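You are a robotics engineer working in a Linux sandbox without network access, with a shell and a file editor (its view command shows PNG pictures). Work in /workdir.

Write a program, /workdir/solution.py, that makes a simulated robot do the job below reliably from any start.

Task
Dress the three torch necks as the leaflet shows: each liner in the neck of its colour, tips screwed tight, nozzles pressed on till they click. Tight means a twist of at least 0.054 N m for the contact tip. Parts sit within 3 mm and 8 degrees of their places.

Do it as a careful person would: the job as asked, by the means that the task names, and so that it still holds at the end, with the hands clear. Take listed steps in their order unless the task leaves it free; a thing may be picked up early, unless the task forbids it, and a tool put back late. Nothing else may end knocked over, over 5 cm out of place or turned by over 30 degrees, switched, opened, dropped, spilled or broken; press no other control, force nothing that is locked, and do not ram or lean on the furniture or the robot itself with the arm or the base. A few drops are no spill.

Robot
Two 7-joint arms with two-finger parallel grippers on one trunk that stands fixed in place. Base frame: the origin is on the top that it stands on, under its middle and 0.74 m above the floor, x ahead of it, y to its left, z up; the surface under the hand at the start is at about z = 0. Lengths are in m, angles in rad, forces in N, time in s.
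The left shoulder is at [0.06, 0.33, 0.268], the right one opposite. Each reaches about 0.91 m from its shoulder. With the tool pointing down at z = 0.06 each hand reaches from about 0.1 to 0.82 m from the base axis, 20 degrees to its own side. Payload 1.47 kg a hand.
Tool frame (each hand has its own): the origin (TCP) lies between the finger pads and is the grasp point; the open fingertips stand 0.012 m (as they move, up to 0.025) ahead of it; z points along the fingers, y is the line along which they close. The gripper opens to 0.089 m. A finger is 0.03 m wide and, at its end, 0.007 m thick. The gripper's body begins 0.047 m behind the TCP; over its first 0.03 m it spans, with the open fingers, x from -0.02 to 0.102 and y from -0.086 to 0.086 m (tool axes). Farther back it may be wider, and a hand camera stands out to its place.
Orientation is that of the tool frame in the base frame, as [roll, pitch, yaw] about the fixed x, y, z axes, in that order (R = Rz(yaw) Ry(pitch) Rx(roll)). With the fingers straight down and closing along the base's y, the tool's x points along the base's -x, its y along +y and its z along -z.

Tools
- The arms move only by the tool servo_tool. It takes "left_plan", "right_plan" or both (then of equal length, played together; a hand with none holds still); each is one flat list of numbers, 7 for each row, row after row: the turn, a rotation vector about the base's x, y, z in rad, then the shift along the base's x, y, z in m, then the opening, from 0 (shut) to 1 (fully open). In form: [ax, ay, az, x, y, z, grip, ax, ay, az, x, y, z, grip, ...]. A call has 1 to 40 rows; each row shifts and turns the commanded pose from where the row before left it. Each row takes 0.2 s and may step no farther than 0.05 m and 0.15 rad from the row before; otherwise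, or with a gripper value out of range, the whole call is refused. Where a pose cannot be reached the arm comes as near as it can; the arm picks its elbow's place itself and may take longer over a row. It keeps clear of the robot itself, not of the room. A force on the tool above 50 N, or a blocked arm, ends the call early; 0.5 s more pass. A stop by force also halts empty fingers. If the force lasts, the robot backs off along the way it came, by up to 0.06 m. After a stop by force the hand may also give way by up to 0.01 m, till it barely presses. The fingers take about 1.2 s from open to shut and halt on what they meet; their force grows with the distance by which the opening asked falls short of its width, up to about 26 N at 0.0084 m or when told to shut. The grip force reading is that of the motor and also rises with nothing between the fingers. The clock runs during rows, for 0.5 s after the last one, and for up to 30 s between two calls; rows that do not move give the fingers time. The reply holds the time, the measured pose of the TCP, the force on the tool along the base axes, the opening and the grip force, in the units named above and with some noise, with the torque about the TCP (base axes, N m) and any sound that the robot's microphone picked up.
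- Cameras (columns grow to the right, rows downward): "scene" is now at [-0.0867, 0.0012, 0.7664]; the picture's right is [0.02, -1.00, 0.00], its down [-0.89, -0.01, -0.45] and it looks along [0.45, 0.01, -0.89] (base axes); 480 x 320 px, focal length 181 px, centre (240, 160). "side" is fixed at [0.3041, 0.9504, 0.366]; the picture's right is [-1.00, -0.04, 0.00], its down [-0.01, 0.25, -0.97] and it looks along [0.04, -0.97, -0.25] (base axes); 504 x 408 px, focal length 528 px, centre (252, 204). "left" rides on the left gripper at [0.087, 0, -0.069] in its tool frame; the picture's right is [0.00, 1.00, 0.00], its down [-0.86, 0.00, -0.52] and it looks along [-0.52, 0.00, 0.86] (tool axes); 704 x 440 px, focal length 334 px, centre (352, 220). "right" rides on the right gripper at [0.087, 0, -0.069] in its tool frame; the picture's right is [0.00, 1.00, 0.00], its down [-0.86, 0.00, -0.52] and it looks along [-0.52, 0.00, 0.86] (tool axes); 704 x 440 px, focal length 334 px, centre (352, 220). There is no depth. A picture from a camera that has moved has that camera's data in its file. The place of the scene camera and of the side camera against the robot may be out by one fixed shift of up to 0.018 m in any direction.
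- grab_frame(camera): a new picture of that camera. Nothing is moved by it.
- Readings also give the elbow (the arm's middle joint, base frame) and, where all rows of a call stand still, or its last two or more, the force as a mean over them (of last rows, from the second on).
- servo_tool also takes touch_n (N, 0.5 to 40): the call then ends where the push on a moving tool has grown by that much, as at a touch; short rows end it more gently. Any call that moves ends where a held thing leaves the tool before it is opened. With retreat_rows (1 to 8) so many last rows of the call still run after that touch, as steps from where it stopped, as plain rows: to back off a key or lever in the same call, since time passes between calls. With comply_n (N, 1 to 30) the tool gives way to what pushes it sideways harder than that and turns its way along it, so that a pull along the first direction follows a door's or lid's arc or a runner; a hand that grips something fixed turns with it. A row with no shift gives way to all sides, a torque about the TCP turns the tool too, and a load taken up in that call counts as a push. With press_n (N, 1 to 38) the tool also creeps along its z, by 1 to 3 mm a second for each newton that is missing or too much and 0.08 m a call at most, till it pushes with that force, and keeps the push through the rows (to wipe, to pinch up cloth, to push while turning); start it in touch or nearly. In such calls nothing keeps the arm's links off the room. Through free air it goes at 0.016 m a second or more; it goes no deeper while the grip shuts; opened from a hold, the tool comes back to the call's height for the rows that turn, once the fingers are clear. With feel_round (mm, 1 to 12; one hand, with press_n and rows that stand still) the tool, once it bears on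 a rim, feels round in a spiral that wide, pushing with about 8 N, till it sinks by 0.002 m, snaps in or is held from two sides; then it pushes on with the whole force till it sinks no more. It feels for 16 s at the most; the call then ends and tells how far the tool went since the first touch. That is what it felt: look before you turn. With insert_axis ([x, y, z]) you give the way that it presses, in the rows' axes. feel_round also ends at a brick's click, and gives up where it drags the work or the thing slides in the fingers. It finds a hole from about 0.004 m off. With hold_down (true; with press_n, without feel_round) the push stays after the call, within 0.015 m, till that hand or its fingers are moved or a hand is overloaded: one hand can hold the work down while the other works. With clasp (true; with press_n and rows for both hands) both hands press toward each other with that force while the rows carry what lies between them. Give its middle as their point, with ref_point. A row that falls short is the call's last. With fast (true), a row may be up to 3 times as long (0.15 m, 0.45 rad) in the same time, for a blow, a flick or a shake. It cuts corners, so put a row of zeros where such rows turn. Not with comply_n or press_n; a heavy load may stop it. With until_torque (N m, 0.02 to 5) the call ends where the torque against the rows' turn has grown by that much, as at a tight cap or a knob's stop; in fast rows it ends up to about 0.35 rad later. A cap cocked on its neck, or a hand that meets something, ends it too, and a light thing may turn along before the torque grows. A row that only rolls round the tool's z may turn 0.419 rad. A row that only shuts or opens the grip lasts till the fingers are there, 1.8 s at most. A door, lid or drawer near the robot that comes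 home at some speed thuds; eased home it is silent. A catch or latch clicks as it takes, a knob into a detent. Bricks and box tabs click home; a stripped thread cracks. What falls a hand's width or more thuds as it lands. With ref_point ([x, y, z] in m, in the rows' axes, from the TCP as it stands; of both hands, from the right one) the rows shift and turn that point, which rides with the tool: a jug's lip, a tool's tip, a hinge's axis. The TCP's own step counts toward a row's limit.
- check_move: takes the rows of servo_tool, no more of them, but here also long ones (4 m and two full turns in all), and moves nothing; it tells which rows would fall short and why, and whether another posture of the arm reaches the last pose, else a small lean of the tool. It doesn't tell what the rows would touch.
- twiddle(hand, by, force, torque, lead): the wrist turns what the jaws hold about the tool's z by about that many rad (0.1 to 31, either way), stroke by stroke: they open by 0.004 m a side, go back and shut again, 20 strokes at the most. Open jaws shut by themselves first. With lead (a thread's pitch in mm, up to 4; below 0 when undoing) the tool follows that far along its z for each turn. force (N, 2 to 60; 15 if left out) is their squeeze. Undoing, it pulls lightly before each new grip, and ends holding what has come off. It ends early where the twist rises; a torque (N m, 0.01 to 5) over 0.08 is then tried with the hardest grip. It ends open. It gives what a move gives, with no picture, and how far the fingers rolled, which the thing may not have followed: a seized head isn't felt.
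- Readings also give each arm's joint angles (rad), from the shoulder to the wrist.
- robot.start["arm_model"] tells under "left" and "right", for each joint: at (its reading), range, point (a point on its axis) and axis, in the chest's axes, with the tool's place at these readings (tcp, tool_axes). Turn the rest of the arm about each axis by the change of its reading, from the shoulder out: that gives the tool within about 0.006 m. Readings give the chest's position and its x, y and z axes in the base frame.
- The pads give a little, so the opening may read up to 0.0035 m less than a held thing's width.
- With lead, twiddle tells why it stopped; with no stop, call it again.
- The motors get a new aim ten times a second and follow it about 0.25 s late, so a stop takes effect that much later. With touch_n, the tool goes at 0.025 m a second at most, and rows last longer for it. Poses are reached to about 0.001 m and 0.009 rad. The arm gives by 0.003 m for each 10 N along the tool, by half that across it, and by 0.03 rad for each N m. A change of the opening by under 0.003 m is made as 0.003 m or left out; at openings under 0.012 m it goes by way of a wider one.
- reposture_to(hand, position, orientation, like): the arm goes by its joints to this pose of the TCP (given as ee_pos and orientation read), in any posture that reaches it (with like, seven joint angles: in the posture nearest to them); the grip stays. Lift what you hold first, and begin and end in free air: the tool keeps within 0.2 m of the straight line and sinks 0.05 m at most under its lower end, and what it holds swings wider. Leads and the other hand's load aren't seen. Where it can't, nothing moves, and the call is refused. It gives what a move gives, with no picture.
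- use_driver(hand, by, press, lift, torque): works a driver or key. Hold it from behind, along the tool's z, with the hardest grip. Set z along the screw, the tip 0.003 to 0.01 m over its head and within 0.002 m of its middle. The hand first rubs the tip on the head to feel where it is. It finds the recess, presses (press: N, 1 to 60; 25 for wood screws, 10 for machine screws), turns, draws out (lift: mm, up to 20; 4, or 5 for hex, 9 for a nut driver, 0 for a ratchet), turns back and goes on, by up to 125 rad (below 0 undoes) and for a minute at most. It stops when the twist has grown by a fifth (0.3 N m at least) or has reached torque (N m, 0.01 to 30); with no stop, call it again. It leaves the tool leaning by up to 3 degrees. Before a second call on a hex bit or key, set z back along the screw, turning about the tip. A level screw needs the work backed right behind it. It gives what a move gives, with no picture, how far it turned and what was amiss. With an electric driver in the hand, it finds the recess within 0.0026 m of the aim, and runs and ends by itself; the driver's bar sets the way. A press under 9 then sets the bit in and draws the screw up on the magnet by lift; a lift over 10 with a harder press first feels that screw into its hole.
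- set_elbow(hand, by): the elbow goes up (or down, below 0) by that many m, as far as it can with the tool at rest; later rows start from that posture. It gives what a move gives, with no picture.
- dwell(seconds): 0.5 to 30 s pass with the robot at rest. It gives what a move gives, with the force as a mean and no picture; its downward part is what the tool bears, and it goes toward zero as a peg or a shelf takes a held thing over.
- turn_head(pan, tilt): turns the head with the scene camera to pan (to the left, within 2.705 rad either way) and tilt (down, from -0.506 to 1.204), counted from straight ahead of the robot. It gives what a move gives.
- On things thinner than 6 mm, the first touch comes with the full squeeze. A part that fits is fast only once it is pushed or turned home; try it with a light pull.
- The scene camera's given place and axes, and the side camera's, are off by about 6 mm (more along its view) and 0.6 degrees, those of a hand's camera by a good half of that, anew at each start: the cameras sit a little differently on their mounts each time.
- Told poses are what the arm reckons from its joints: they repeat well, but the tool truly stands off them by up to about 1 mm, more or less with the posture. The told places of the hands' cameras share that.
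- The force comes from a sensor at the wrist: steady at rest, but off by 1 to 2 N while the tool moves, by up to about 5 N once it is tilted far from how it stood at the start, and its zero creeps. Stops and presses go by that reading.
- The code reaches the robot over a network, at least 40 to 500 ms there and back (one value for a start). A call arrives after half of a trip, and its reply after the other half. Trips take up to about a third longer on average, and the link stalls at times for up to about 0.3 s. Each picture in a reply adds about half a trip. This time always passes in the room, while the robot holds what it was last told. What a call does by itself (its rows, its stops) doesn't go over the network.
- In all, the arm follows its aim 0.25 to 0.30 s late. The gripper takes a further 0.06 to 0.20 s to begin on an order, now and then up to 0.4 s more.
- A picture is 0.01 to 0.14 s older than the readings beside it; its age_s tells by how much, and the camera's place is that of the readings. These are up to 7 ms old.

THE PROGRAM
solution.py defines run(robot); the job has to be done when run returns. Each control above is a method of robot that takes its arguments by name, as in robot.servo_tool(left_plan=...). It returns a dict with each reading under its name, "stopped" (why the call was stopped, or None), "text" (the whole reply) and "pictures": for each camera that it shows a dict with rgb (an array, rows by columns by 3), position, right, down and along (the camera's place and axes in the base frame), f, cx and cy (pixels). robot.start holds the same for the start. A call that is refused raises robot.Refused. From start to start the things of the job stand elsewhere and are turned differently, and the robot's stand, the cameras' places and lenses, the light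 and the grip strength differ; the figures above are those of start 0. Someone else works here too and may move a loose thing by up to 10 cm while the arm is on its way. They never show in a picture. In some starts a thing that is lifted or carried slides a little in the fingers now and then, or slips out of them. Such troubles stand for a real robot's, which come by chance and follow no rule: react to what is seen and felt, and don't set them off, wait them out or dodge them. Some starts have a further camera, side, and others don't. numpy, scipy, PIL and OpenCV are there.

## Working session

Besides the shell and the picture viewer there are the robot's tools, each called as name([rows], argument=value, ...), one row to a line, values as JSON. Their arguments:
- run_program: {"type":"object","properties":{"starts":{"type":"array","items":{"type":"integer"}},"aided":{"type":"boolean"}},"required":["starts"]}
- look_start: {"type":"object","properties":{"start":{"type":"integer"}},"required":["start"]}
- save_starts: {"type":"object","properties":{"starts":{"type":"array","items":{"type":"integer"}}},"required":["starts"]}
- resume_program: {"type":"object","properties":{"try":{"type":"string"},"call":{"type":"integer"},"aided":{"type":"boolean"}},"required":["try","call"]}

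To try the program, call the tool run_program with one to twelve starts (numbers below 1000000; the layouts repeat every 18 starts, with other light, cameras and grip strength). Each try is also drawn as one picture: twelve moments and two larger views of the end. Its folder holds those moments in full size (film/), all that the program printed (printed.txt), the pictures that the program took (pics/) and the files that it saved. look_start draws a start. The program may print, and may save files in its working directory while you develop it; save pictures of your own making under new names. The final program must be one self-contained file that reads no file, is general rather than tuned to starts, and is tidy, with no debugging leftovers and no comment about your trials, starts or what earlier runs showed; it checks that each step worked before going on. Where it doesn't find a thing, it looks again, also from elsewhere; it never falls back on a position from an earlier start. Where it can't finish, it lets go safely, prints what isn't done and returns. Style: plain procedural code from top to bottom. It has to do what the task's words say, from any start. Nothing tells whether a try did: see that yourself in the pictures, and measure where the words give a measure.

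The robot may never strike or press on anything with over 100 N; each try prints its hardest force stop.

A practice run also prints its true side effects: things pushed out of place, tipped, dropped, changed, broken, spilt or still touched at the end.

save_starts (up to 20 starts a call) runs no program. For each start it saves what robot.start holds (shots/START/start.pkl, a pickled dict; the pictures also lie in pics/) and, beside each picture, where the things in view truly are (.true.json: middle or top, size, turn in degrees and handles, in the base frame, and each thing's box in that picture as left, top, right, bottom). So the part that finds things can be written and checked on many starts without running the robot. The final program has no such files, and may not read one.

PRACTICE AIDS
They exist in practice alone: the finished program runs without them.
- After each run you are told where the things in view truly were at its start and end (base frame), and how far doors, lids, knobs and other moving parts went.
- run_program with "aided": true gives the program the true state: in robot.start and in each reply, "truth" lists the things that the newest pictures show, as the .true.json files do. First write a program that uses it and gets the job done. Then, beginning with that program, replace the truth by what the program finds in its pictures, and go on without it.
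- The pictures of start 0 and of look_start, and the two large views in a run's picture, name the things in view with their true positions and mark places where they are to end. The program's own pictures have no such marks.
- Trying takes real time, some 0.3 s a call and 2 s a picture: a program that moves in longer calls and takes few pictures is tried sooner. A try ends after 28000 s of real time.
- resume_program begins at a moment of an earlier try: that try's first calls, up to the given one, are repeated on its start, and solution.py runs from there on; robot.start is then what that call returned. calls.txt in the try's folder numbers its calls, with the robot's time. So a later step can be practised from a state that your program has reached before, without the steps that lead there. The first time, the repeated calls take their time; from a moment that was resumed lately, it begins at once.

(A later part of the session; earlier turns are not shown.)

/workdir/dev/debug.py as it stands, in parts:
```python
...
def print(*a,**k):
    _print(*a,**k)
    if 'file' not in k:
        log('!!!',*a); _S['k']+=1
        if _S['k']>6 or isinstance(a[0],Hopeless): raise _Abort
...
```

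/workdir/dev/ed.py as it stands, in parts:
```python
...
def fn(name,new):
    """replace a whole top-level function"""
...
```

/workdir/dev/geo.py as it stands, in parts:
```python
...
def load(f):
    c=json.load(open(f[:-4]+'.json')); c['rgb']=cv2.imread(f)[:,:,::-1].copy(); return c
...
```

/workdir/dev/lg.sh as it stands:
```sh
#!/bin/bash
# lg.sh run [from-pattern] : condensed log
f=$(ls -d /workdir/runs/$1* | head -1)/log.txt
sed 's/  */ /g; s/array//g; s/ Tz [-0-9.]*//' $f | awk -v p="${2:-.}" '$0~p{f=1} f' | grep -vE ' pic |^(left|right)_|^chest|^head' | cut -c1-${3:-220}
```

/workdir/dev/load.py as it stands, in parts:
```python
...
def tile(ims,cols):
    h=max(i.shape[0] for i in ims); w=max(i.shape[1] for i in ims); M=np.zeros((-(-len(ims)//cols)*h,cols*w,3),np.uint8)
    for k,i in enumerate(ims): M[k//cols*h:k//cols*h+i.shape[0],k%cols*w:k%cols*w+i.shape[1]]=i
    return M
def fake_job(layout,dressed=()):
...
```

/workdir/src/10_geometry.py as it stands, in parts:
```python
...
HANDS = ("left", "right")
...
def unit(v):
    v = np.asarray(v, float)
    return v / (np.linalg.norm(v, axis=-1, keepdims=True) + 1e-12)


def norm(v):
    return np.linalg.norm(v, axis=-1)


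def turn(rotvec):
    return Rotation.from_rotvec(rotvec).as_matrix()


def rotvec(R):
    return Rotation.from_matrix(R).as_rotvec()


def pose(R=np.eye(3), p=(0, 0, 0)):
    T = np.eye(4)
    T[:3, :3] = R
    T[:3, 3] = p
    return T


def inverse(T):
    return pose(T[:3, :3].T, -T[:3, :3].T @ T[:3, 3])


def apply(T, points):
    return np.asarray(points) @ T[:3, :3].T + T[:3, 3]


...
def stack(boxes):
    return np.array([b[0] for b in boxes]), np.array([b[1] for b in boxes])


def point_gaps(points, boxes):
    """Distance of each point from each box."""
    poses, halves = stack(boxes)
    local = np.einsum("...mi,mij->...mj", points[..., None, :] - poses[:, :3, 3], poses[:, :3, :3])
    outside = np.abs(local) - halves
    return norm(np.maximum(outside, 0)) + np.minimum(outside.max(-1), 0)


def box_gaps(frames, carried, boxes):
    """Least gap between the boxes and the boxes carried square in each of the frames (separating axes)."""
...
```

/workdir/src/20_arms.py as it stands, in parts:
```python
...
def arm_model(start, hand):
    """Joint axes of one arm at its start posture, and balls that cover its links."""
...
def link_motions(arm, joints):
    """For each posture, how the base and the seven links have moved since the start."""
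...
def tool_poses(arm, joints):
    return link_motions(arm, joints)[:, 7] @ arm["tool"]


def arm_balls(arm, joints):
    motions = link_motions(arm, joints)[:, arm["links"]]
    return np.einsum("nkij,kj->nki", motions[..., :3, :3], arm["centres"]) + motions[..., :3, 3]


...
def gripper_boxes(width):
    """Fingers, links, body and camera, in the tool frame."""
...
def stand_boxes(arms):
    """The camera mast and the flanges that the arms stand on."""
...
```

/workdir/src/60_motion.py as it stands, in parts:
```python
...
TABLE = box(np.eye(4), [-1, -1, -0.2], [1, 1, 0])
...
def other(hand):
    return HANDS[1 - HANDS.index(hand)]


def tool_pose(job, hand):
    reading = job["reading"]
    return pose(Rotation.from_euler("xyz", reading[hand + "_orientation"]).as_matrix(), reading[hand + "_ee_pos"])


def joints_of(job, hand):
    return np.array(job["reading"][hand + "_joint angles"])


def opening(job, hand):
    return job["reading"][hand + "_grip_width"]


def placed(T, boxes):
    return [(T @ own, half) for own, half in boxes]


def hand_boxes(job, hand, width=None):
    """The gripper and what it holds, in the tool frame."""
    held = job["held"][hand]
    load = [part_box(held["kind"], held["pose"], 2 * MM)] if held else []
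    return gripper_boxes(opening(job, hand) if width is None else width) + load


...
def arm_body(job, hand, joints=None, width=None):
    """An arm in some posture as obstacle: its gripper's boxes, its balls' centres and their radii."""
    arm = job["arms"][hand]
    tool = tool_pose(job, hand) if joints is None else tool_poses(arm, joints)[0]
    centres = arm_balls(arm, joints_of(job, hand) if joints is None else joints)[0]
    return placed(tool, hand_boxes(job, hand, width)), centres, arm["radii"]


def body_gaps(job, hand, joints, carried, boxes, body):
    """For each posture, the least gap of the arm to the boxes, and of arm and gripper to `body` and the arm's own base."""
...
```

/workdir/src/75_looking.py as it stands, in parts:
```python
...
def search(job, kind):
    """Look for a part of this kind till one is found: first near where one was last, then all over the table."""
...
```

run_program(starts=[8,9,10], aided=true)

```text
start 8: the program ran to its end; ended at 1603 s after 611 calls; force stops 2, the hardest at 71 N; side effects: none; picture: runs/015_start8/film.png
truly, at the start (base frame, m): blue wire liner middle [0.405, 0.2, 0.029], turned -90.0 degrees; insulator ring middle [0.449, 0.082, 0.006], turned 118.0 degrees; gas diffuser middle [0.262, -0.127, 0.007], turned -179.0 degrees; red wire liner middle [0.405, 0.15, 0.029], turned -90.0 degrees; insulator ring middle [0.223, -0.09, 0.006], turned 11.0 degrees; gas diffuser middle [0.26, 0.289, 0.007], turned -36.0 degrees; yellow wire liner middle [0.405, 0.25, 0.029], turned -90.0 degrees; insulator ring middle [0.323, 0.258, 0.006], turned -80.0 degrees; gas diffuser middle [0.553, 0.333, 0.007], turned -10.0 degrees; contact tip middle [0.341, -0.236, 0.006], turned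 55.0 degrees; plated nozzle middle [0.458, -0.089, 0.013], turned 84.0 degrees; contact tip middle [0.297, -0.41, 0.006], turned -28.0 degrees; plated nozzle middle [0.43, -0.311, 0.013], turned 85.0 degrees; contact tip middle [0.265, -0.022, 0.006], turned 178.0 degrees; plated nozzle middle [0.172, -0.287, 0.013], turned -32.0 degrees; leaflet middle [0.621, -0.052, 0.133], turned -82.0 degrees
truly, at the end (base frame, m): blue wire liner middle [0.405, 0.2, 0.029], turned -90.0 degrees; insulator ring middle [0.449, 0.082, 0.006], turned 118.0 degrees; gas diffuser middle [0.262, -0.127, 0.007], turned -179.0 degrees; red wire liner middle [0.405, 0.15, 0.029], turned -90.0 degrees; insulator ring middle [0.223, -0.09, 0.006], turned 11.0 degrees; gas diffuser middle [0.26, 0.289, 0.007], turned -36.0 degrees; yellow wire liner middle [0.405, 0.25, 0.029], turned -90.0 degrees; insulator ring middle [0.323, 0.258, 0.006], turned -80.0 degrees; gas diffuser middle [0.553, 0.333, 0.007], turned -10.0 degrees; contact tip middle [0.341, -0.236, 0.006], turned 55.0 degrees; plated nozzle middle [0.458, -0.089, 0.013], turned 84.0 degrees; contact tip middle [0.297, -0.41, 0.006], turned -28.0 degrees; plated nozzle middle [0.43, -0.311, 0.013], turned 85.0 degrees; contact tip middle [0.265, -0.022, 0.006], turned 178.0 degrees; plated nozzle middle [0.172, -0.287, 0.013], turned -32.0 degrees; leaflet middle [0.621, -0.052, 0.133], turned -82.0 degrees

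start 9: the program ran to its end; ended at 1464 s after 609 calls; force stops 3, the hardest at 73 N; side effects: none; picture: runs/015_start9/film.png
truly, at the start (base frame, m): blue wire liner middle [0.405, 0.2, 0.029], turned -90.0 degrees; insulator ring middle [0.459, 0.074, 0.006], turned -49.0 degrees; gas diffuser middle [0.433, 0.006, 0.007], turned -79.0 degrees; red wire liner middle [0.405, 0.15, 0.029], turned -90.0 degrees; insulator ring middle [0.496, 0.314, 0.006], turned -64.0 degrees; gas diffuser middle [0.342, 0.24, 0.007], turned 115.0 degrees; yellow wire liner middle [0.405, 0.25, 0.029], turned -90.0 degrees; insulator ring middle [0.303, 0.379, 0.006], turned -98.0 degrees; gas diffuser middle [0.339, 0.133, 0.007], turned -133.0 degrees; contact tip middle [0.193, -0.337, 0.006], turned 70.0 degrees; plated nozzle middle [0.381, -0.496, 0.013], turned -165.0 degrees; contact tip middle [0.434, -0.24, 0.006], turned -28.0 degrees; plated nozzle middle [0.224, -0.012, 0.013], turned 87.0 degrees; contact tip middle [0.273, -0.032, 0.006], turned -20.0 degrees; plated nozzle middle [0.305, -0.316, 0.013], turned -34.0 degrees; leaflet middle [0.626, -0.074, 0.133], turned -90.0 degrees
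truly, at the end (base frame, m): blue wire liner middle [0.405, 0.2, 0.029], turned -90.0 degrees; insulator ring middle [0.459, 0.074, 0.006], turned -49.0 degrees; gas diffuser middle [0.433, 0.006, 0.007], turned -79.0 degrees; red wire liner middle [0.405, 0.15, 0.029], turned -90.0 degrees; insulator ring middle [0.496, 0.314, 0.006], turned -64.0 degrees; gas diffuser middle [0.342, 0.24, 0.007], turned 115.0 degrees; yellow wire liner middle [0.405, 0.25, 0.029], turned -90.0 degrees; insulator ring middle [0.303, 0.379, 0.006], turned -98.0 degrees; gas diffuser middle [0.339, 0.133, 0.007], turned -133.0 degrees; contact tip middle [0.193, -0.337, 0.006], turned 70.0 degrees; plated nozzle middle [0.381, -0.496, 0.013], turned -165.0 degrees; contact tip middle [0.434, -0.24, 0.006], turned -28.0 degrees; plated nozzle middle [0.224, -0.012, 0.013], turned 87.0 degrees; contact tip middle [0.273, -0.032, 0.006], turned -20.0 degrees; plated nozzle middle [0.305, -0.316, 0.013], turned -34.0 degrees

start 10: the program ran to its end; ended at 1439 s after 609 calls; force stops 3, the hardest at 71 N; side effects: none; picture: runs/015_start10/film.png
truly, at the start (base frame, m): blue wire liner middle [0.405, 0.3, 0.029], turned -90.0 degrees; insulator ring middle [0.251, -0.083, 0.006], turned -68.0 degrees; gas diffuser middle [0.232, 0.229, 0.007], turned 29.0 degrees; red wire liner middle [0.405, 0.25, 0.029], turned -90.0 degrees; insulator ring middle [0.35, 0.244, 0.006], turned 5.0 degrees; gas diffuser middle [0.318, 0.319, 0.007], turned -165.0 degrees; yellow wire liner middle [0.405, 0.35, 0.029], turned -90.0 degrees; insulator ring middle [0.261, 0.347, 0.006], turned -41.0 degrees; gas diffuser middle [0.453, 0.208, 0.007], turned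 -146.0 degrees; contact tip middle [0.453, -0.005, 0.006], turned -49.0 degrees; plated nozzle middle [0.365, -0.125, 0.013], turned 21.0 degrees; contact tip middle [0.266, 0.127, 0.006], turned 119.0 degrees; plated nozzle middle [0.284, -0.022, 0.013], turned 141.0 degrees; contact tip middle [0.242, -0.177, 0.006], turned -38.0 degrees; plated nozzle middle [0.33, -0.344, 0.013], turned 139.0 degrees; leaflet middle [0.596, -0.087, 0.133], turned -90.0 degrees
truly, at the end (base frame, m): blue wire liner middle [0.405, 0.3, 0.029], turned -90.0 degrees; insulator ring middle [0.251, -0.083, 0.006], turned -68.0 degrees; gas diffuser middle [0.232, 0.229, 0.007], turned 29.0 degrees; red wire liner middle [0.405, 0.25, 0.029], turned -90.0 degrees; insulator ring middle [0.35, 0.244, 0.006], turned 5.0 degrees; gas diffuser middle [0.318, 0.319, 0.007], turned -165.0 degrees; yellow wire liner middle [0.405, 0.35, 0.029], turned -90.0 degrees; insulator ring middle [0.261, 0.347, 0.006], turned -41.0 degrees; gas diffuser middle [0.453, 0.208, 0.007], turned -146.0 degrees; contact tip middle [0.453, -0.005, 0.006], turned -49.0 degrees; plated nozzle middle [0.365, -0.125, 0.013], turned 21.0 degrees; contact tip middle [0.266, 0.127, 0.006], turned 119.0 degrees; plated nozzle middle [0.284, -0.022, 0.013], turned 141.0 degrees; contact tip middle [0.242, -0.177, 0.006], turned -38.0 degrees; plated nozzle middle [0.33, -0.344, 0.013], turned 139.0 degrees; leaflet middle [0.596, -0.087, 0.133], turned -90.0 degrees
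```

```bash
cd /workdir && cat > dev/g2.py <<'E'
exec(open('/workdir/dev/load.py').read())
import re,collections
D=[e for f in sorted(glob.glob('runs/015*/probe.pkl')) for e in pickle.load(open(f,'rb'))]
def why(e):
    m=re.search(r'would meet ([a-z\' ]+)',e[1]); return 'STOP '+e[2][:40] if e[2] else m.group(1) if m else 'reach' if 'out of reach' in e[1] else 'free'
def skel(A,q):
    m=link_motions(A,q)[0]; return np.array([apply(m[i],A['points'][i]) for i in range(7)]+[(m[7]@A['tool'])[:3,3]])
if __name__=='__main__':
    print(collections.Counter(why(e) for e in D))
    print([l for e in D[:40] for l in e[1].split('\n') if 'reach' in l][:6])
    for e in D:
        if why(e).startswith('STOP'): print(e[0],why(e),e[3][e[0]][2][:3,3].round(3),e[3][other(e[0])][2][:3,3].round(3))
E
OMP_NUM_THREADS=1 python3 dev/g2.py
```

```text
Counter({'the other arm': 205, "the robot's body": 118, 'free': 34, 'reach': 19, 'STOP stopped in row 10 (left hand): the force': 3, 'STOP stopped in row 14 (left hand): the force': 1, 'STOP stopped in row 8 (right hand): the force': 1, 'STOP stopped in row 14 (right hand): the forc': 1, 'STOP stopped in row 9 (left hand): the force ': 1, 'STOP stopped in row 9 (right hand): the force': 1, 'STOP stopped in row 6 (left hand): the arm wa': 1})
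['left hand out of reach, approached as far as the arm can: row 6 (row 6: the arm would meet the other arm; short by 0.007 m and 0.0 rad)', 'left hand out of reach, approached as far as the arm can: row 19 (row 19: the arm would meet the other arm; short by 0.013 m and 0.0 rad)', 'left hand out of reach, approached as far as the arm can: row 2 (row 2: the arm would meet the other arm; short by 0.02 m and 0.0 rad)', "left hand out of reach, approached as far as the arm can: row 18 (row 18: the arm would meet the robot's body; short by 0.019 m and 0.0 rad)", "left hand out of reach, approached as far as the arm can: row 17 (row 17: the arm would meet the robot's body; short by 0.01 m and 0.0 rad)", 'left hand out of reach, approached as far as the arm can: row 10 (row 10: the arm would meet the other arm; short by 0.018 m and 0.0 rad)']
right STOP stopped in row 14 (left hand): the force [0.23  0.12  0.209] [0.116 0.12  0.213]
left STOP stopped in row 10 (left hand): the force [ 0.225 -0.061  0.339] [ 0.204 -0.016  0.341]
right STOP stopped in row 8 (right hand): the force [0.334 0.044 0.331] [0.223 0.05  0.23 ]
right STOP stopped in row 10 (left hand): the force [0.264 0.03  0.336] [0.222 0.046 0.335]
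right STOP stopped in row 14 (right hand): the forc [0.241 0.093 0.262] [0.199 0.126 0.276]
right STOP stopped in row 10 (left hand): the force [0.224 0.008 0.304] [0.223 0.05  0.333]
right STOP stopped in row 9 (left hand): the force  [0.239 0.039 0.289] [0.222 0.05  0.337]
left STOP stopped in row 9 (right hand): the force [ 0.278 -0.021  0.339] [ 0.273 -0.017  0.288]
left STOP stopped in row 6 (left hand): the arm wa [ 0.192 -0.169  0.2  ] [ 0.434 -0.62   0.361]
```

```bash
cd /workdir && cat > dev/g3.py <<'E'
__name__='x'; exec(open('/workdir/dev/g2.py').read())
import matplotlib; matplotlib.use('Agg'); import matplotlib.pyplot as plt
def segs(A,q):
    S=skel(A,q); return [(S[0]*[1,1,0],S[0]),(S[0],S[3]),(S[3],S[4]),(S[4],S[6]),(S[6],S[7])]
t=np.linspace(0,1,41)[:,None]
def sd(a,b):
    d=norm((a[0]+t*(a[1]-a[0]))[:,None]-(b[0]+t*(b[1]-b[0]))); i,j=np.unravel_index(d.argmin(),d.shape); return d.min(),i/40,j/40
R=collections.defaultdict(list)
for e in D:
    if why(e)=='the other arm':
        h=e[0]; a=segs(e[4][h],e[3][h][0]); b=segs(e[4][other(h)],e[3][other(h)][0])
        L=sorted((sd(x,y),i,j) for i,x in enumerate(a) for j,y in enumerate(b) if (i,j)!=(4,4))
        R[L[0][1:]].append(L[0][0])
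for k,v in sorted(R.items()): print(k,len(v),' '.join('%d(%.1f,%.1f)'%(d*1000,i,j) for d,i,j in sorted(v)[::max(1,len(v)//25)]))
E
OMP_NUM_THREADS=1 python3 dev/g3.py 2>&1 | tail -30
```

```text
Traceback (most recent call last):
  File "/workdir/dev/g3.py", line 2, in <module>
    import matplotlib; matplotlib.use('Agg'); import matplotlib.pyplot as plt
    ^^^^^^^^^^^^^^^^^
ModuleNotFoundError: No module named 'matplotlib'
```

```bash
cd /workdir && sed -i '/matplotlib/d' dev/g3.py; OMP_NUM_THREADS=1 python3 dev/g3.py 2>&1 | tail -30
```

```text
(2, 1) 1 218(1.0,0.5)
(2, 2) 1 125(1.0,0.2)
(2, 3) 1 140(0.8,0.5)
(3, 1) 13 144(0.0,0.7) 150(0.0,0.7) 167(0.0,0.9) 171(0.0,0.5) 173(0.0,0.5) 175(0.0,0.7) 178(0.3,0.7) 178(0.7,0.3) 186(0.2,0.8) 186(0.5,0.5) 205(0.0,0.7) 207(0.0,0.7) 213(1.0,0.2)
(3, 2) 14 116(0.6,0.0) 122(0.1,0.7) 126(0.0,0.6) 126(0.8,0.7) 131(0.8,1.0) 141(0.5,0.1) 143(0.6,0.0) 148(0.0,0.1) 149(0.1,0.0) 156(0.4,0.0) 157(0.4,0.0) 165(0.6,0.3) 166(0.8,0.6) 197(0.6,0.8)
(3, 3) 1 133(0.5,0.0)
(3, 4) 9 91(1.0,0.7) 91(0.7,0.8) 92(1.0,0.6) 93(0.0,1.0) 104(0.9,1.0) 111(0.0,0.5) 112(1.0,0.9) 115(0.0,0.1) 122(1.0,1.0)
(4, 0) 48 110(1.0,0.8) 124(1.0,0.4) 133(1.0,0.5) 139(1.0,0.9) 141(1.0,0.8) 141(1.0,0.8) 144(1.0,0.8) 145(1.0,0.7) 146(0.0,1.0) 147(1.0,0.8) 147(0.6,0.9) 150(1.0,0.4) 153(1.0,0.8) 153(1.0,0.7) 153(1.0,0.9) 156(1.0,0.8) 159(1.0,0.8) 160(0.8,0.5) 161(1.0,0.6) 162(1.0,0.7) 163(0.0,0.9) 167(1.0,0.9) 171(1.0,0.9) 171(1.0,0.8) 172(1.0,0.9) 173(0.2,0.8) 173(1.0,1.0) 175(1.0,0.6) 176(0.8,0.7) 178(1.0,0.7) 180(1.0,0.9) 184(1.0,0.7) 184(0.8,0.7) 184(1.0,0.7) 185(0.5,0.8) 185(1.0,0.7) 186(1.0,0.9) 189(1.0,0.8) 194(1.0,0.5) 196(1.0,0.8) 196(1.0,0.8) 197(1.0,0.8) 205(1.0,0.7) 207(1.0,0.8) 210(1.0,0.9) 214(1.0,0.8) 226(0.7,0.8) 236(1.0,0.8)
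(4, 1) 98 96(1.0,0.2) 117(1.0,0.8) 135(0.0,0.1) 140(0.5,0.8) 143(0.0,0.8) 149(0.0,0.9) 150(0.0,0.8) 154(0.0,0.9) 157(1.0,0.5) 159(0.3,0.0) 161(0.0,0.6) 164(0.0,0.0) 165(0.0,0.6) 168(1.0,0.2) 169(1.0,0.1) 174(0.0,0.2) 178(0.0,0.2) 182(0.0,0.1) 184(0.0,0.3) 185(0.0,0.3) 187(0.7,0.1) 190(0.0,0.8) 194(0.5,0.3) 195(0.0,0.2) 196(0.0,0.6) 198(1.0,0.2) 201(0.9,0.1) 207(0.8,0.3) 210(0.0,0.7) 211(0.0,0.4) 218(1.0,0.1) 235(0.6,0.3) 239(0.7,0.2)
(4, 2) 10 107(0.0,0.2) 118(0.0,0.7) 123(0.1,0.0) 130(0.2,0.8) 134(0.1,0.0) 151(0.0,0.5) 155(0.7,0.0) 156(0.3,0.0) 158(0.0,0.0) 160(0.0,0.6)
(4, 3) 9 67(1.0,1.0) 95(0.6,1.0) 96(0.0,0.9) 99(0.0,0.5) 108(0.0,0.2) 113(1.0,0.8) 113(0.4,0.7) 118(0.8,1.0) 129(0.8,1.0)
```

```bash
cd /workdir && cat > dev/g4.py <<'E'
__name__='x'; exec(open('/workdir/dev/g2.py').read())
def gaps(e):
    h=e[0]; o=other(h); A,B=e[4][h],e[4][o]; qa,wa,Ta=e[3][h]; qb,wb,Tb=e[3][o]
    a,b=arm_balls(A,qa)[0],arm_balls(B,qb)[0]
    out={}
    def bb(name,c,r,boxes):
        g=point_gaps(c,boxes)-r[:,None]; i,j=np.unravel_index(g.argmin(),g.shape); out[name]=(g.min(),i,j)
    if why(e)=='the other arm':
        bb('hand-arm',b,B['radii'],placed(Ta,gripper_boxes(wa))); bb('arm-hand',a,A['radii'],placed(Tb,gripper_boxes(wb)))
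        d=norm(a[:,None]-b)-A['radii'][:,None]-B['radii']; out['arm-arm']=(d.min(),*np.unravel_index(d.argmin(),d.shape))
    else:
        st=stand_boxes(e[4])[:6]
        bb('arm-mast',a[4:],A['radii'][4:],st)
        g=[box_gaps(Ta[None],[c],st)[0] for c in gripper_boxes(wa)]; out['hand-mast']=(min(g),np.argmin(g),0)
        bb('hand-own',a[:10],A['radii'][:10],placed(Ta,gripper_boxes(wa)))
        d=norm(a[15:,None]-a[:7])-A['radii'][15:,None]-A['radii'][:7]; out['wrist-own']=(d.min(),*np.unravel_index(d.argmin(),d.shape))
    return out
for w in('the other arm',"the robot's body"):
    R=collections.defaultdict(list)
    for e in D:
        if why(e)==w:
            g=gaps(e); k=min(g,key=lambda k:g[k][0]); R[k].append(g[k])
    for k,v in R.items():
        print(w,k,len(v),(np.percentile([x[0] for x in v],[0,10,25,50,75,90,100])*1000).round())
        if len(v)>25:
            for col in(1,2):
                print('   ',{int(i):(np.percentile([x[0] for x in v if x[col]==i],[0,50,100])*1000).round().astype(int).tolist()+[sum(x[col]==i for x in v)] for i in sorted({x[col] for x in v})})
E
OMP_NUM_THREADS=1 python3 dev/g4.py 2>&1 | tail -30
```

```text
the other arm hand-arm 154 [-23.  -2.  10.  27.  37.  49.  66.]
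    {4: [-9, 31, 66, np.int64(53)], 5: [8, 8, 8, np.int64(1)], 6: [-2, 28, 61, np.int64(59)], 7: [62, 63, 66, np.int64(4)], 8: [-1, 40, 60, np.int64(8)], 9: [-6, 1, 35, np.int64(4)], 10: [-23, -1, 16, np.int64(9)], 11: [-16, 1, 14, np.int64(5)], 15: [-6, -6, -6, np.int64(1)], 16: [-14, 10, 13, np.int64(5)], 17: [-21, -13, -1, np.int64(3)], 18: [-19, -19, -19, np.int64(1)], 19: [-3, -3, -3, np.int64(1)]}
    {0: [-1, 33, 61, np.int64(8)], 1: [16, 16, 16, np.int64(1)], 2: [15, 36, 66, np.int64(13)], 3: [47, 47, 47, np.int64(1)], 4: [28, 28, 28, np.int64(1)], 5: [-1, 16, 37, np.int64(3)], 6: [-14, 27, 60, np.int64(36)], 7: [28, 36, 45, np.int64(2)], 8: [-23, 8, 35, np.int64(29)], 9: [-21, 35, 66, np.int64(40)], 10: [11, 23, 34, np.int64(2)], 11: [-14, 32, 46, np.int64(18)]}
the other arm arm-arm 42 [-17. -12.  -7.  17.  33.  46.  58.]
    {16: [-12, 19, 44, np.int64(10)], 18: [-17, -7, -1, np.int64(7)], 19: [-16, 27, 58, np.int64(25)]}
    {4: [-2, 17, 36, np.int64(2)], 6: [53, 53, 53, np.int64(1)], 8: [31, 49, 58, np.int64(6)], 9: [24, 24, 24, np.int64(1)], 10: [-12, 11, 44, np.int64(11)], 11: [-17, -4, 33, np.int64(13)], 13: [27, 27, 27, np.int64(1)], 14: [-6, 21, 46, np.int64(4)], 16: [-13, -12, 22, np.int64(3)]}
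the other arm arm-hand 9 [-27. -22. -17. -12.  -6.  -5.  -3.]
the robot's body arm-mast 12 [-66. -54. -49. -44.  -8.  55.  80.]
the robot's body hand-own 76 [-35.  -9.  -4.   2.   5.   9.  15.]
    {3: [8, 8, 8, np.int64(1)], 4: [-35, 0, 9, np.int64(22)], 5: [-8, 3, 15, np.int64(26)], 6: [-21, 1, 13, np.int64(27)]}
    {0: [-16, 4, 12, np.int64(14)], 2: [-7, 5, 15, np.int64(23)], 3: [9, 9, 10, np.int64(2)], 5: [-7, 1, 13, np.int64(10)], 6: [-17, -3, 6, np.int64(17)], 7: [-35, -15, 5, np.int64(2)], 8: [-21, -8, -4, np.int64(3)], 9: [0, 0, 0, np.int64(1)], 11: [-3, 0, 3, np.int64(4)]}
the robot's body hand-mast 30 [-51. -43. -34. -23. -21. -18. -13.]
    {0: [-23, -21, -18, np.int64(4)], 1: [-23, -23, -23, np.int64(1)], 2: [-22, -18, -13, np.int64(2)], 3: [-26, -26, -26, np.int64(1)], 5: [-21, -21, -21, np.int64(1)], 6: [-29, -26, -22, np.int64(5)], 7: [-36, -36, -36, np.int64(1)], 8: [-51, -38, -22, np.int64(9)], 9: [-20, -20, -19, np.int64(3)], 10: [-18, -18, -18, np.int64(1)], 11: [-37, -26, -15, np.int64(2)]}
    {0: [-51, -23, -13, 30]}
```

```bash
cd /workdir && cat > dev/g5.py <<'E'
__name__='x'; exec(open('/workdir/dev/g2.py').read())
from scipy.optimize import least_squares
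E_=[e for e in D if why(e)=='the other arm']
def frames(A,q):
    m=link_motions(A,q)[0]; z=link_motions(A,np.zeros(7))[0]
    return np.array([m[i]@inverse(z[i])@pose(p=A['points'][0]*[1,1,0]) for i in range(8)])
A=E_[0][4]['left']; print(skel(A,np.zeros(7)).round(3)-A['points'][0]*[1,1,0]); B=E_[0][4]['right']; print(skel(B,np.zeros(7)).round(3)-B['points'][0]*[1,1,0])
print((link_motions(A,np.zeros(7))[0,7]@A['tool']).round(2))
FA=np.array([frames(e[4][e[0]],e[3][e[0]][0]) for e in E_]); FB=np.array([frames(e[4][other(e[0])],e[3][other(e[0])][0]) for e in E_])
TA=np.array([e[3][e[0]][2] for e in E_]); W=np.array([e[3][e[0]][1] for e in E_])
pickle.dump((FA,FB,TA,W),open('/tmp/g.pkl','wb'))
# where does the shoulder lie in the tool frame, for stops near the shoulder/base
sh=np.array([apply(inverse(T),apply(F[0],.268*Z)) for T,F in zip(TA,FB)])
for k in np.argsort(W)[::5]:
    g=apply(inverse(FB[k,1]),TA[k,:3,3]-.1*TA[k,:3,2]); 
    print(round(W[k],2),(sh[k]*1000).round(),round(norm(sh[k]+.1*Z)*1000),(g*1000).round())
E
OMP_NUM_THREADS=1 python3 dev/g5.py 2>&1 | head -24
```

```text
[[ 0.000132 -0.000224  0.268   ]
 [ 0.000132 -0.000224  0.268   ]
 [ 0.000132 -0.000224  0.561   ]
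 [ 0.052132 -0.000224  0.561   ]
 [-0.024868 -0.000224  0.904   ]
 [-0.024868 -0.000224  0.904   ]
 [-0.100868 -0.000224  1.001   ]
 [-0.100868 -0.000224  1.15    ]]
[[-0.000132 -0.000224  0.268   ]
 [-0.000132 -0.000224  0.268   ]
 [-0.000132 -0.000224  0.561   ]
 [ 0.052868 -0.000224  0.561   ]
 [-0.025132 -0.000224  0.904   ]
 [-0.025132 -0.000224  0.904   ]
 [-0.101132 -0.000224  1.001   ]
 [-0.101132 -0.000224  1.15    ]]
[[-1.    0.    0.   -0.04]
 [-0.   -1.   -0.    0.33]
 [ 0.   -0.    1.    1.15]
 [ 0.    0.    0.    1.  ]]
0.02 [-134.  -63. -102.] 148 [101. 108. 265.]
0.02 [ 189.  -28. -169.] 203 [-155.  126.  233.]
0.02 [-175.   55.  -77.] 185 [ -20. -166.  189.]
0.02 [ -60. -197. -212.] 234 [ -64. -219.  322.]
```

```bash
cd /workdir && cat > dev/g6.py <<'E'
exec(open('/workdir/dev/load.py').read())
from scipy.optimize import least_squares
FA,FB,TA,W=pickle.load(open('/tmp/g.pkl','rb')); N=len(W)
def hand(p):
    c=[(0,0,-.247),(0,0,-.2),(0,0,-.15),(0,0,-.1),(.087,0,-.08)]
    C=np.tile(np.array(c),(N,1,1)); w=W[:,None]/2
    for s in(1,-1): C=np.concatenate([C,np.stack([0*w,s*(w*.7+p[7]),0*w+p[8]],-1),np.stack([0*w,s*(w+p[9]),0*w+p[10]],-1)],1)
    C=np.einsum('nij,nkj->nki',TA[:,:3,:3],C)+TA[:,None,:3,3]; r=np.r_[p[:5],p[5],p[6],p[5],p[6]]
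    w=np.einsum('nij,j->ni',FA[:,5,:3,:3],[-.025,0,.904])+FA[:,5,:3,3]
    return np.concatenate([C,w[:,None]],1),np.r_[r,p[11]]
h0=np.array([.05,.05,.05,.055,.02,.03,.015,.03,-.06,.01,0,.065])
L0=np.array([[0,0,.08,.01,.01,.06,.06],[0,.01,.24,.005,.02,.04,.06],[0,-.02,.34,.005,.02,.08,.06],[.02,.01,.54,.02,.02,.03,.055],[.02,-.02,.65,.02,.02,.08,.055],[-.025,0,.83,.005,.02,.05,.05],[-.06,0,.91,.04,.005,.02,.05]])
def gaps(x):
    C,r=hand(h0+x[:12]); L=L0+x[12:].reshape(-1,7); G=[]
    for k,l in enumerate(L):
        loc=np.einsum('nji,nkj->nki',FB[:,k,:3,:3],C-FB[:,None,k,:3,3]); o=np.abs(loc-l[:3])-np.abs(l[3:6])
        G.append(norm(np.maximum(o,0))+np.minimum(o.max(-1),0)-l[6]-r)
    return np.stack(G,1)
def res(x): return np.r_[gaps(x).min((1,2))/.005,x/.02]
x=np.zeros(12+L0.size); s=least_squares(res,x,loss='soft_l1'); x=s.x
g=gaps(x); print((np.percentile(g.min((1,2)),[0,5,25,50,75,95,100])*1000).round())
print(((h0+x[:12])*1000).round()); print(((L0+x[12:].reshape(-1,7))*1000).round()); print(np.bincount(g.min(2).argmin(1)),np.bincount(g.min(1).argmin(1)))
E
OMP_NUM_THREADS=1 python3 dev/g6.py 2>&1 | head -24
```

```text
[-17.  -8.  -3.   0.   3.   9.  59.]
[ 39.  39.  42.  54.  20.  10.  15.  51. -61.   1.  15.  67.]
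[[  0.   2.  80.  10.   8.  60.  58.]
 [-22.  43. 298.   0.  51.  18.  47.]
 [ -1.  -3. 314.   3.  76.  55.  57.]
 [ 32.  -0. 535.  17.  35.  27.  50.]
 [ 22.   1. 655.  24.   6.  85.  43.]
 [-39.  -5. 803.   0.  33.  68.  50.]
 [-70.   4. 981.  49.   1.  80.  36.]]
[  0  39 114  25   3   7  17] [19 16  6 41 42 20 10 20 18 13]
```

```bash
cd /workdir && dev/lg.sh 014_start8 "===== nozzle red" 210 | head -32; echo; dev/lg.sh 014_start2 . 200 | grep -n -B7 "no free\|no room" | cut -d- -f2- | tail -75
```

```text
===== nozzle red after call 521 cpu 100 wall 1218
pick nozzle
 plan nozzle [ 174. -284.] ('pass', 'left', 7.2, 'tilt 18')
 522 repos r 1141.2 [ 450.2 -327.9 306.4] F [0.3, 0.2, 1.2] w 0.0887 e [-1.1 -1.3 0.2] [ 7. -4. 2.] 
 523 repos r 1142.9 [ 279. -534.4 339.9] F [0.3, 0.1, 0.5] w 0.0887 e [-0.5 0.1 -0.1] [ 4. -1. -4.] 
 524 repos l 1144.4 [341. 34.5 300.2] F [-0.3, -0.9, 0.5] w 0.04 e [ 0.7 -0.6 0.2] [-0. 0. -1.] 
 525 repos l 1147.1 [ 178.9 -261.2 86.3] F [-0.4, -0.9, 0.6] w 0.04 e [0.6 0.3 0.3] [ 2. 1. -2.] 
 part nozzle [ 170.6 -286.8 12.8] yaw -32 rise 0.00 seen 0.70 fit 0.96 | truth d=[ 1.4 -0.2 0.2] tilt 90 yaw -32.0 z [0.0, 0.026]
 plan nozzle [ 171. -287.] ('pass', 'left', 7.9, 'tilt 18')
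 527 servo l 1155.0 [ 171.6 -266.6 76.6] F [-0.5, -0.8, 0.7] w 0.04 e [-0.4 -0.5 0.1] [3. 2. 3.] 
 check left hand would fall short: row 3 (row 3: the arm would meet the robot's body; short by 0.009 m and 0.0 rad; no clear posture reaches the last pose from here)
!!! the left arm can't reach the nozzle; trying again
make_safe
 529 servo l 1157.8 [ 182.5 -260.1 114.8] F [-0.8, -0.7, 0.4] w 0.04 {'touch_n': 15} e [0.3 0.3 0.1] [-2. -1. 0.] 
pick nozzle
 plan nozzle [ 171. -287.] ('shift', 'right', 8.5, 'tilt 36')
!!! no free way for the left arm; trying again
make_safe
 530 servo l 1171.1 [ 182.2 -260. 134. ] F [-0.7, -0.9, 0.5] w 0.04 {'touch_n': 15} e [ -0.3 0.1 -20.8] [0. 0. 0.] [ 1.21 0.49 0.07 1.7 0.34 0.91 -2.65] ['left hand out of reach, approached as far as the arm ca
pick nozzle
 plan nozzle [ 171. -287.] ('pass', 'left', 8.5, 'tilt 18')
!!! no free way for the left arm; trying again
make_safe
 531 servo l 1183.5 [ 182.1 -260. 133.8] F [-0.8, -1.0, 0.4] w 0.04 {'touch_n': 15} e [ -0.1 0. -40.2] [0. 0. 0.] [ 1.21 0.49 0.07 1.7 0.34 0.91 -2.65] ['left hand out of reach, approached as far as the arm can
pick nozzle
 plan nozzle [ 171. -287.] ('shift', 'right', 9.0, 'tilt 36')
!!! no free way for the left arm; trying again
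make_safe
 532 servo l 1195.4 [ 182.2 -260. 133.8] F [-0.7, -0.8, 0.6] w 0.04 {'touch_n': 15} e [ 0.1 0. -40. ] [0. 0. 0.] [ 1.21 0.49 0.07 1.7 0.34 0.91 -2.65] ['left hand out of reach, approached as far as the arm can:
pick nozzle
 plan nozzle [ 171. -287.] ('shift', 'left', 9.1, 'tilt 24')
 533 servo l 1208.3 [ 182.2 -260. 133.8] F [-0.7, -1.0, 0.7] w 0.0679 e [0. 0. 0.] [0. 0. 0.] 

===== nozzle yellow after call 590 cpu 147 wall 1329
pick nozzle
 plan nozzle [ 3. -184.] ('pass', 'left', 4.7, 'tilt 8')
 591 repos r 1174.3 [239.4 0.3 369.9] F [0.1, -0.1, 0.5] w 0.04 e [ 0.2 -0.1 -0.1] [ 2. 0. -1.] 
 592 repos r 1176.2 [ 392.4 -276.3 357.3] F [-0.3, 0.0, 0.6] w 0.04 e [-0.4 -0.8 -0.3] [ 0. 4. -6.] 
 593 repos r 1178.1 [ 278.6 -534.3 340.1] F [0.0, -0.2, 0.8] w 0.04 e [-1. 0.1 0.1] [ 1. 2. -2.] 
 594 servo l 1179.8 [346.1 27.3 237.3] F [-0.6, -2.1, 0.5] w 0.0395 e [-0.1 0.1 0. ] [-1. 0. -3.] 
664:!!! no free way for the left arm; trying again
make_safe
pick nozzle
 plan nozzle [ 3. -184.] ('pass', 'right', 5.3, 'tilt 8')
 595 repos l 1183.9 [415.9 309. 296.4] F [-0.1, -0.8, 1.1] w 0.0395 e [ 0.1 -1. 0.1] [3. 1. 2.] 
 596 repos l 1185.4 [279.2 534.5 339.7] F [0.6, 0.0, 0.7] w 0.0395 e [-0.4 -0.1 -0.3] [-6. -6. 2.] 
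670:!!! no free way for the right arm; trying again
make_safe
pick nozzle
 plan nozzle [ 3. -184.] ('pass', 'left', 5.5, 'tilt 8')
674:!!! no free way for the left arm; trying again
make_safe
pick nozzle
 plan nozzle [ 3. -184.] ('pass', 'right', 5.7, 'tilt 18')
678:!!! no free way for the right arm; trying again
-
 part diffuser [ -46.1 -337.4 10. ] yaw -175 rise 0.00 seen 0.35 fit 0.14 | truth d=[286.1 252.4 101. ] tilt 0 yaw 17.0 z [0.104, 0.118]
 plan nozzle [ 1. -185.] ('pass', 'right', 6.5, 'tilt 18')
 610 servo r 1224.0 [ 5.9 -164.6 76.1] F [-0.1, 0.0, 0.5] w 0.04 e [ 0.4 -0.3 -0.4] [-2. -1. 3.] 
 612 servo r 1226.6 [ -6.7 -169.8 33.5] F [-0.3, 0.0, 0.3] w 0.04 {'touch_n': 5} e [ 0.6 -0.3 -0.2] [-2. -1. 3.] 
 613 servo r 1228.0 [ -6.8 -169.7 33.2] F [-0.2, 0.5, 0.5] w 0.0252 e [ 0.5 -0.2 -0.5] [ 1. -0. 3.] 
 614 servo r 1229.6 [ 9.2 -163. 85.8] F [-0.4, 0.3, -0.1] w 0.0252 e [ 0.9 0.2 -0.2] [ 1. -0. 3.] 
pass_over right
706:!!! no room to pass the nozzle over; trying again
make_safe
 615 servo r 1237.5 [ 8.7 -163.1 125.3] F [-0.3, 0.4, -0.5] w 0.0252 {'touch_n': 15} e [-0.5 -0.1 -0.5] [0. 0. 0.] 
pass_over right
710:!!! no room to pass the nozzle over; trying again
```

```bash
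cd /workdir && cat dev/ed.py && cat > /tmp/e.py <<'E'
exec(open('/workdir/dev/ed.py').read())
fn('arm_model','''def arm_model(start, hand):
    """Joint axes of one arm at its start posture, and balls that cover its links.

    Its "guard" is the same arm as the robot sees it when it keeps the other arm away: wider at the shoulder.
    """
    model = start["arm_model"][hand]
    chest = pose(np.array(start["chest axes"]).T, start["chest position"])
    points = apply(chest, model["point"])
    axes = unit(np.array(model["axis"]) @ chest[:3, :3].T)
    tool = chest @ pose(turn(rotvec(np.array(model["tool_axes"]).T)), model["tcp"])
    shoulder, upper, elbow, wrist, flange = points[[1, 2, 3, 5, 6]]
    forearm = axes[4] * np.dot(elbow - wrist, axes[4])
    balls = [(0, shoulder * [1, 1, k], 0.066) for k in (0.1, 0.3, 0.5, 0.7)]
    balls += [(1, shoulder + k * axes[1], 0.063) for k in (-0.045, 0, 0.045)]
    balls += [(2, shoulder + k * (upper - shoulder), 0.062) for k in (0.3, 0.55, 0.8)]
    balls += [(3, elbow + k * axes[3], 0.055) for k in (-0.04, 0.04)]
    balls += [(4, wrist + k * forearm, 0.055) for k in (0.9, 0.7, 0.5)]
    balls += [(5, wrist + 0.25 * forearm, 0.06), (5, wrist, 0.065)]
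    balls += [(6, flange - k * tool[:3, 2], 0.046) for k in (0.0, 0.05, 0.1)]
    wider = [(2, shoulder + k * (upper - shoulder) + side * axes[1], 0.061)
             for k, side in product((0, 0.18, 0.36), (-0.08, 0.08))]
    wider += [(3, upper + 0.1 * (shoulder - upper) + side * axes[3], 0.068) for side in (-0.035, 0.035)]
    arm = {"points": points, "axes": axes, "at": np.array(model["at"]), "range": np.array(model["range"]),
           "tool": tool, "side": np.sign(axes[0, 2])}
    arm, guard = (arm | dict(zip(("links", "centres", "radii"), map(np.array, zip(*cover))))
                  for cover in (balls, balls + wider))
    return arm | {"guard": guard}
''')
fn('arm_body','''def arm_body(job, hand, joints=None):
    """An arm in some posture as obstacle: its gripper's boxes, its balls' centres and their radii."""
    arm = job["arms"][hand]["guard"]
    tool = tool_pose(job, hand) if joints is None else tool_poses(arm, joints)[0]
    centres = arm_balls(arm, joints_of(job, hand) if joints is None else joints)[0]
    return placed(tool, hand_boxes(job, hand)), centres, arm["radii"]
''')
E
python3 /tmp/e.py; python3 --version; cat > dev/g7.py <<'E'
__name__='x'; exec(open('/workdir/dev/g2.py').read())
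A={}
R=collections.defaultdict(list)
for s in(8,9,10):
    job=fake_job(s); job['parts']=[]
    for e in pickle.load(open(f'runs/015_start{s}/probe.pkl','rb')):
        w=why(e)
        if w in('the other arm',"the robot's body"):
            h=e[0]
            for k in HANDS: put(job,k,e[3][k][0]); job['reading'][k+'_grip_width']=e[3][k][1]
            body=arm_body(job,other(h)); c=hand_boxes(job,h)
            g=body_gaps(job,h,e[3][h][0][None],c,job['stand'],body)[0]
            ob=arm_body(job,h); g2=body_gaps(job,other(h),e[3][other(h)][0][None],hand_boxes(job,other(h)),job['stand'],ob)[0]
            R[w].append((min(g,box_gaps(e[3][h][2][None],c,job['stand'])[0]),g2))
for w,v in R.items(): v=np.array(v)*1000; print(w,np.percentile(v[:,0],[0,10,25,50,75,90,95,100]).round(),np.percentile(v.min(1),[0,10,25,50,75,90,95,100]).round(),np.sort(v[:,0])[-12:].round())
E
OMP_NUM_THREADS=1 python3 dev/g7.py
```

```text
import glob,sys
def rep(old,new,count=1):
    hits=[f for f in sorted(glob.glob('/workdir/src/*.py'))+['/workdir/dev/debug.py'] if old in open(f).read()]
    if len(hits)!=1 or (count==1 and open(hits[0]).read().count(old)!=1): print('!! FAILED',len(hits),repr(old[:70])); return
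    s=open(hits[0]).read(); open(hits[0],'w').write(s.replace(old,new))
def fn(name,new):
    """replace a whole top-level function"""
    for f in sorted(glob.glob('/workdir/src/*.py')):
        s=open(f).read(); k=s.find('\ndef '+name+'(')
        if k>=0:
            e=s.find('\n\n\n',k+1); e=len(s)-1 if e<0 else e
            open(f,'w').write(s[:k+1]+new.strip('\n')+s[e:] if new.strip() else s[:k-2]+s[e:]); return
    print('!! NO FUNCTION',name)
Python 3.13.15Traceback (most recent call last):
  File "/workdir/dev/g7.py", line 12, in <module>
    g=body_gaps(job,h,e[3][h][0][None],c,job['stand'],body)[0]
      ~~~~~~~~~^^^^^^^^^^^^^^^^^^^^^^^^^^^^^^^^^^^^^^^^^^^^
  File "/workdir/src/60_motion.py", line 79, in body_gaps
    centres = np.concatenate([np.broadcast_to(other_centres, balls.shape), balls[:, arm["links"] <= 2]], axis=1)
                              ~~~~~~~~~~~~~~~^^^^^^^^^^^^^^^^^^^^^^^^^^^^
    return _broadcast_to(array, shape, subok=subok, readonly=True)
    it = np.nditer(
        (array,), flags=['multi_index', 'refs_ok', 'zerosize_ok'] + extras,
        op_flags=['readonly'], itershape=shape, order='C')
ValueError: operands could not be broadcast together with remapped shapes [original->remapped]: (28,3)  and requested shape (1,20,3)
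```

```bash
cd /workdir && cat > /tmp/e.py <<'E'
exec(open('/workdir/dev/ed.py').read())
fn('body_gaps','''def body_gaps(job, hand, joints, carried, boxes, body):
    """For each posture, the arm's least gap to the boxes, and with the gripper's to `body` and to its own base."""
    arm, (other_boxes, other_centres, other_radii) = job["arms"][hand], body
    tools, balls, radii = tool_poses(arm, joints), arm_balls(arm, joints), arm["radii"]
    moving, wrist, base, trunk = arm["links"] >= 2, arm["links"] >= 5, arm["links"] <= 1, arm["links"] <= 2

    def apart(a, a_radii, b, b_radii):
        return (norm(a[:, :, None] - b[..., None, :, :]) - a_radii[:, None] - b_radii).min((1, 2))

    def from_gripper(centres, sizes):
        return (point_gaps((centres - tools[:, None, :3, 3]) @ tools[:, :3, :3], carried).min(2) - sizes).min(1)

    return np.min([(point_gaps(balls[:, moving], boxes + other_boxes + [TABLE]).min(2) - radii[moving]).min(1),
                   apart(balls[:, moving], radii[moving], other_centres, other_radii),
                   apart(balls[:, wrist], radii[wrist], balls[:, base], radii[base]) + 0.01,
                   from_gripper(other_centres, other_radii), from_gripper(balls[:, trunk], radii[trunk]),
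                   box_gaps(tools, carried, other_boxes)], axis=0)
''')
E
python3 /tmp/e.py; OMP_NUM_THREADS=1 python3 dev/g7.py
```

```text
the other arm [-53. -23. -17. -12.  -6.  -2.   2.  27.] [-53. -23. -17. -12.  -6.  -2.   2.  27.] [ 1.  2.  2.  2.  3.  3.  3.  4.  8.  9. 22. 27.]
the robot's body [-66. -38. -22.  -9.  -1.   2.   4.  11.] [-66. -38. -22.  -9.  -1.   2.   4.  11.] [ 2.  3.  3.  4.  4.  4.  5.  7.  7.  8.  8. 11.]
```

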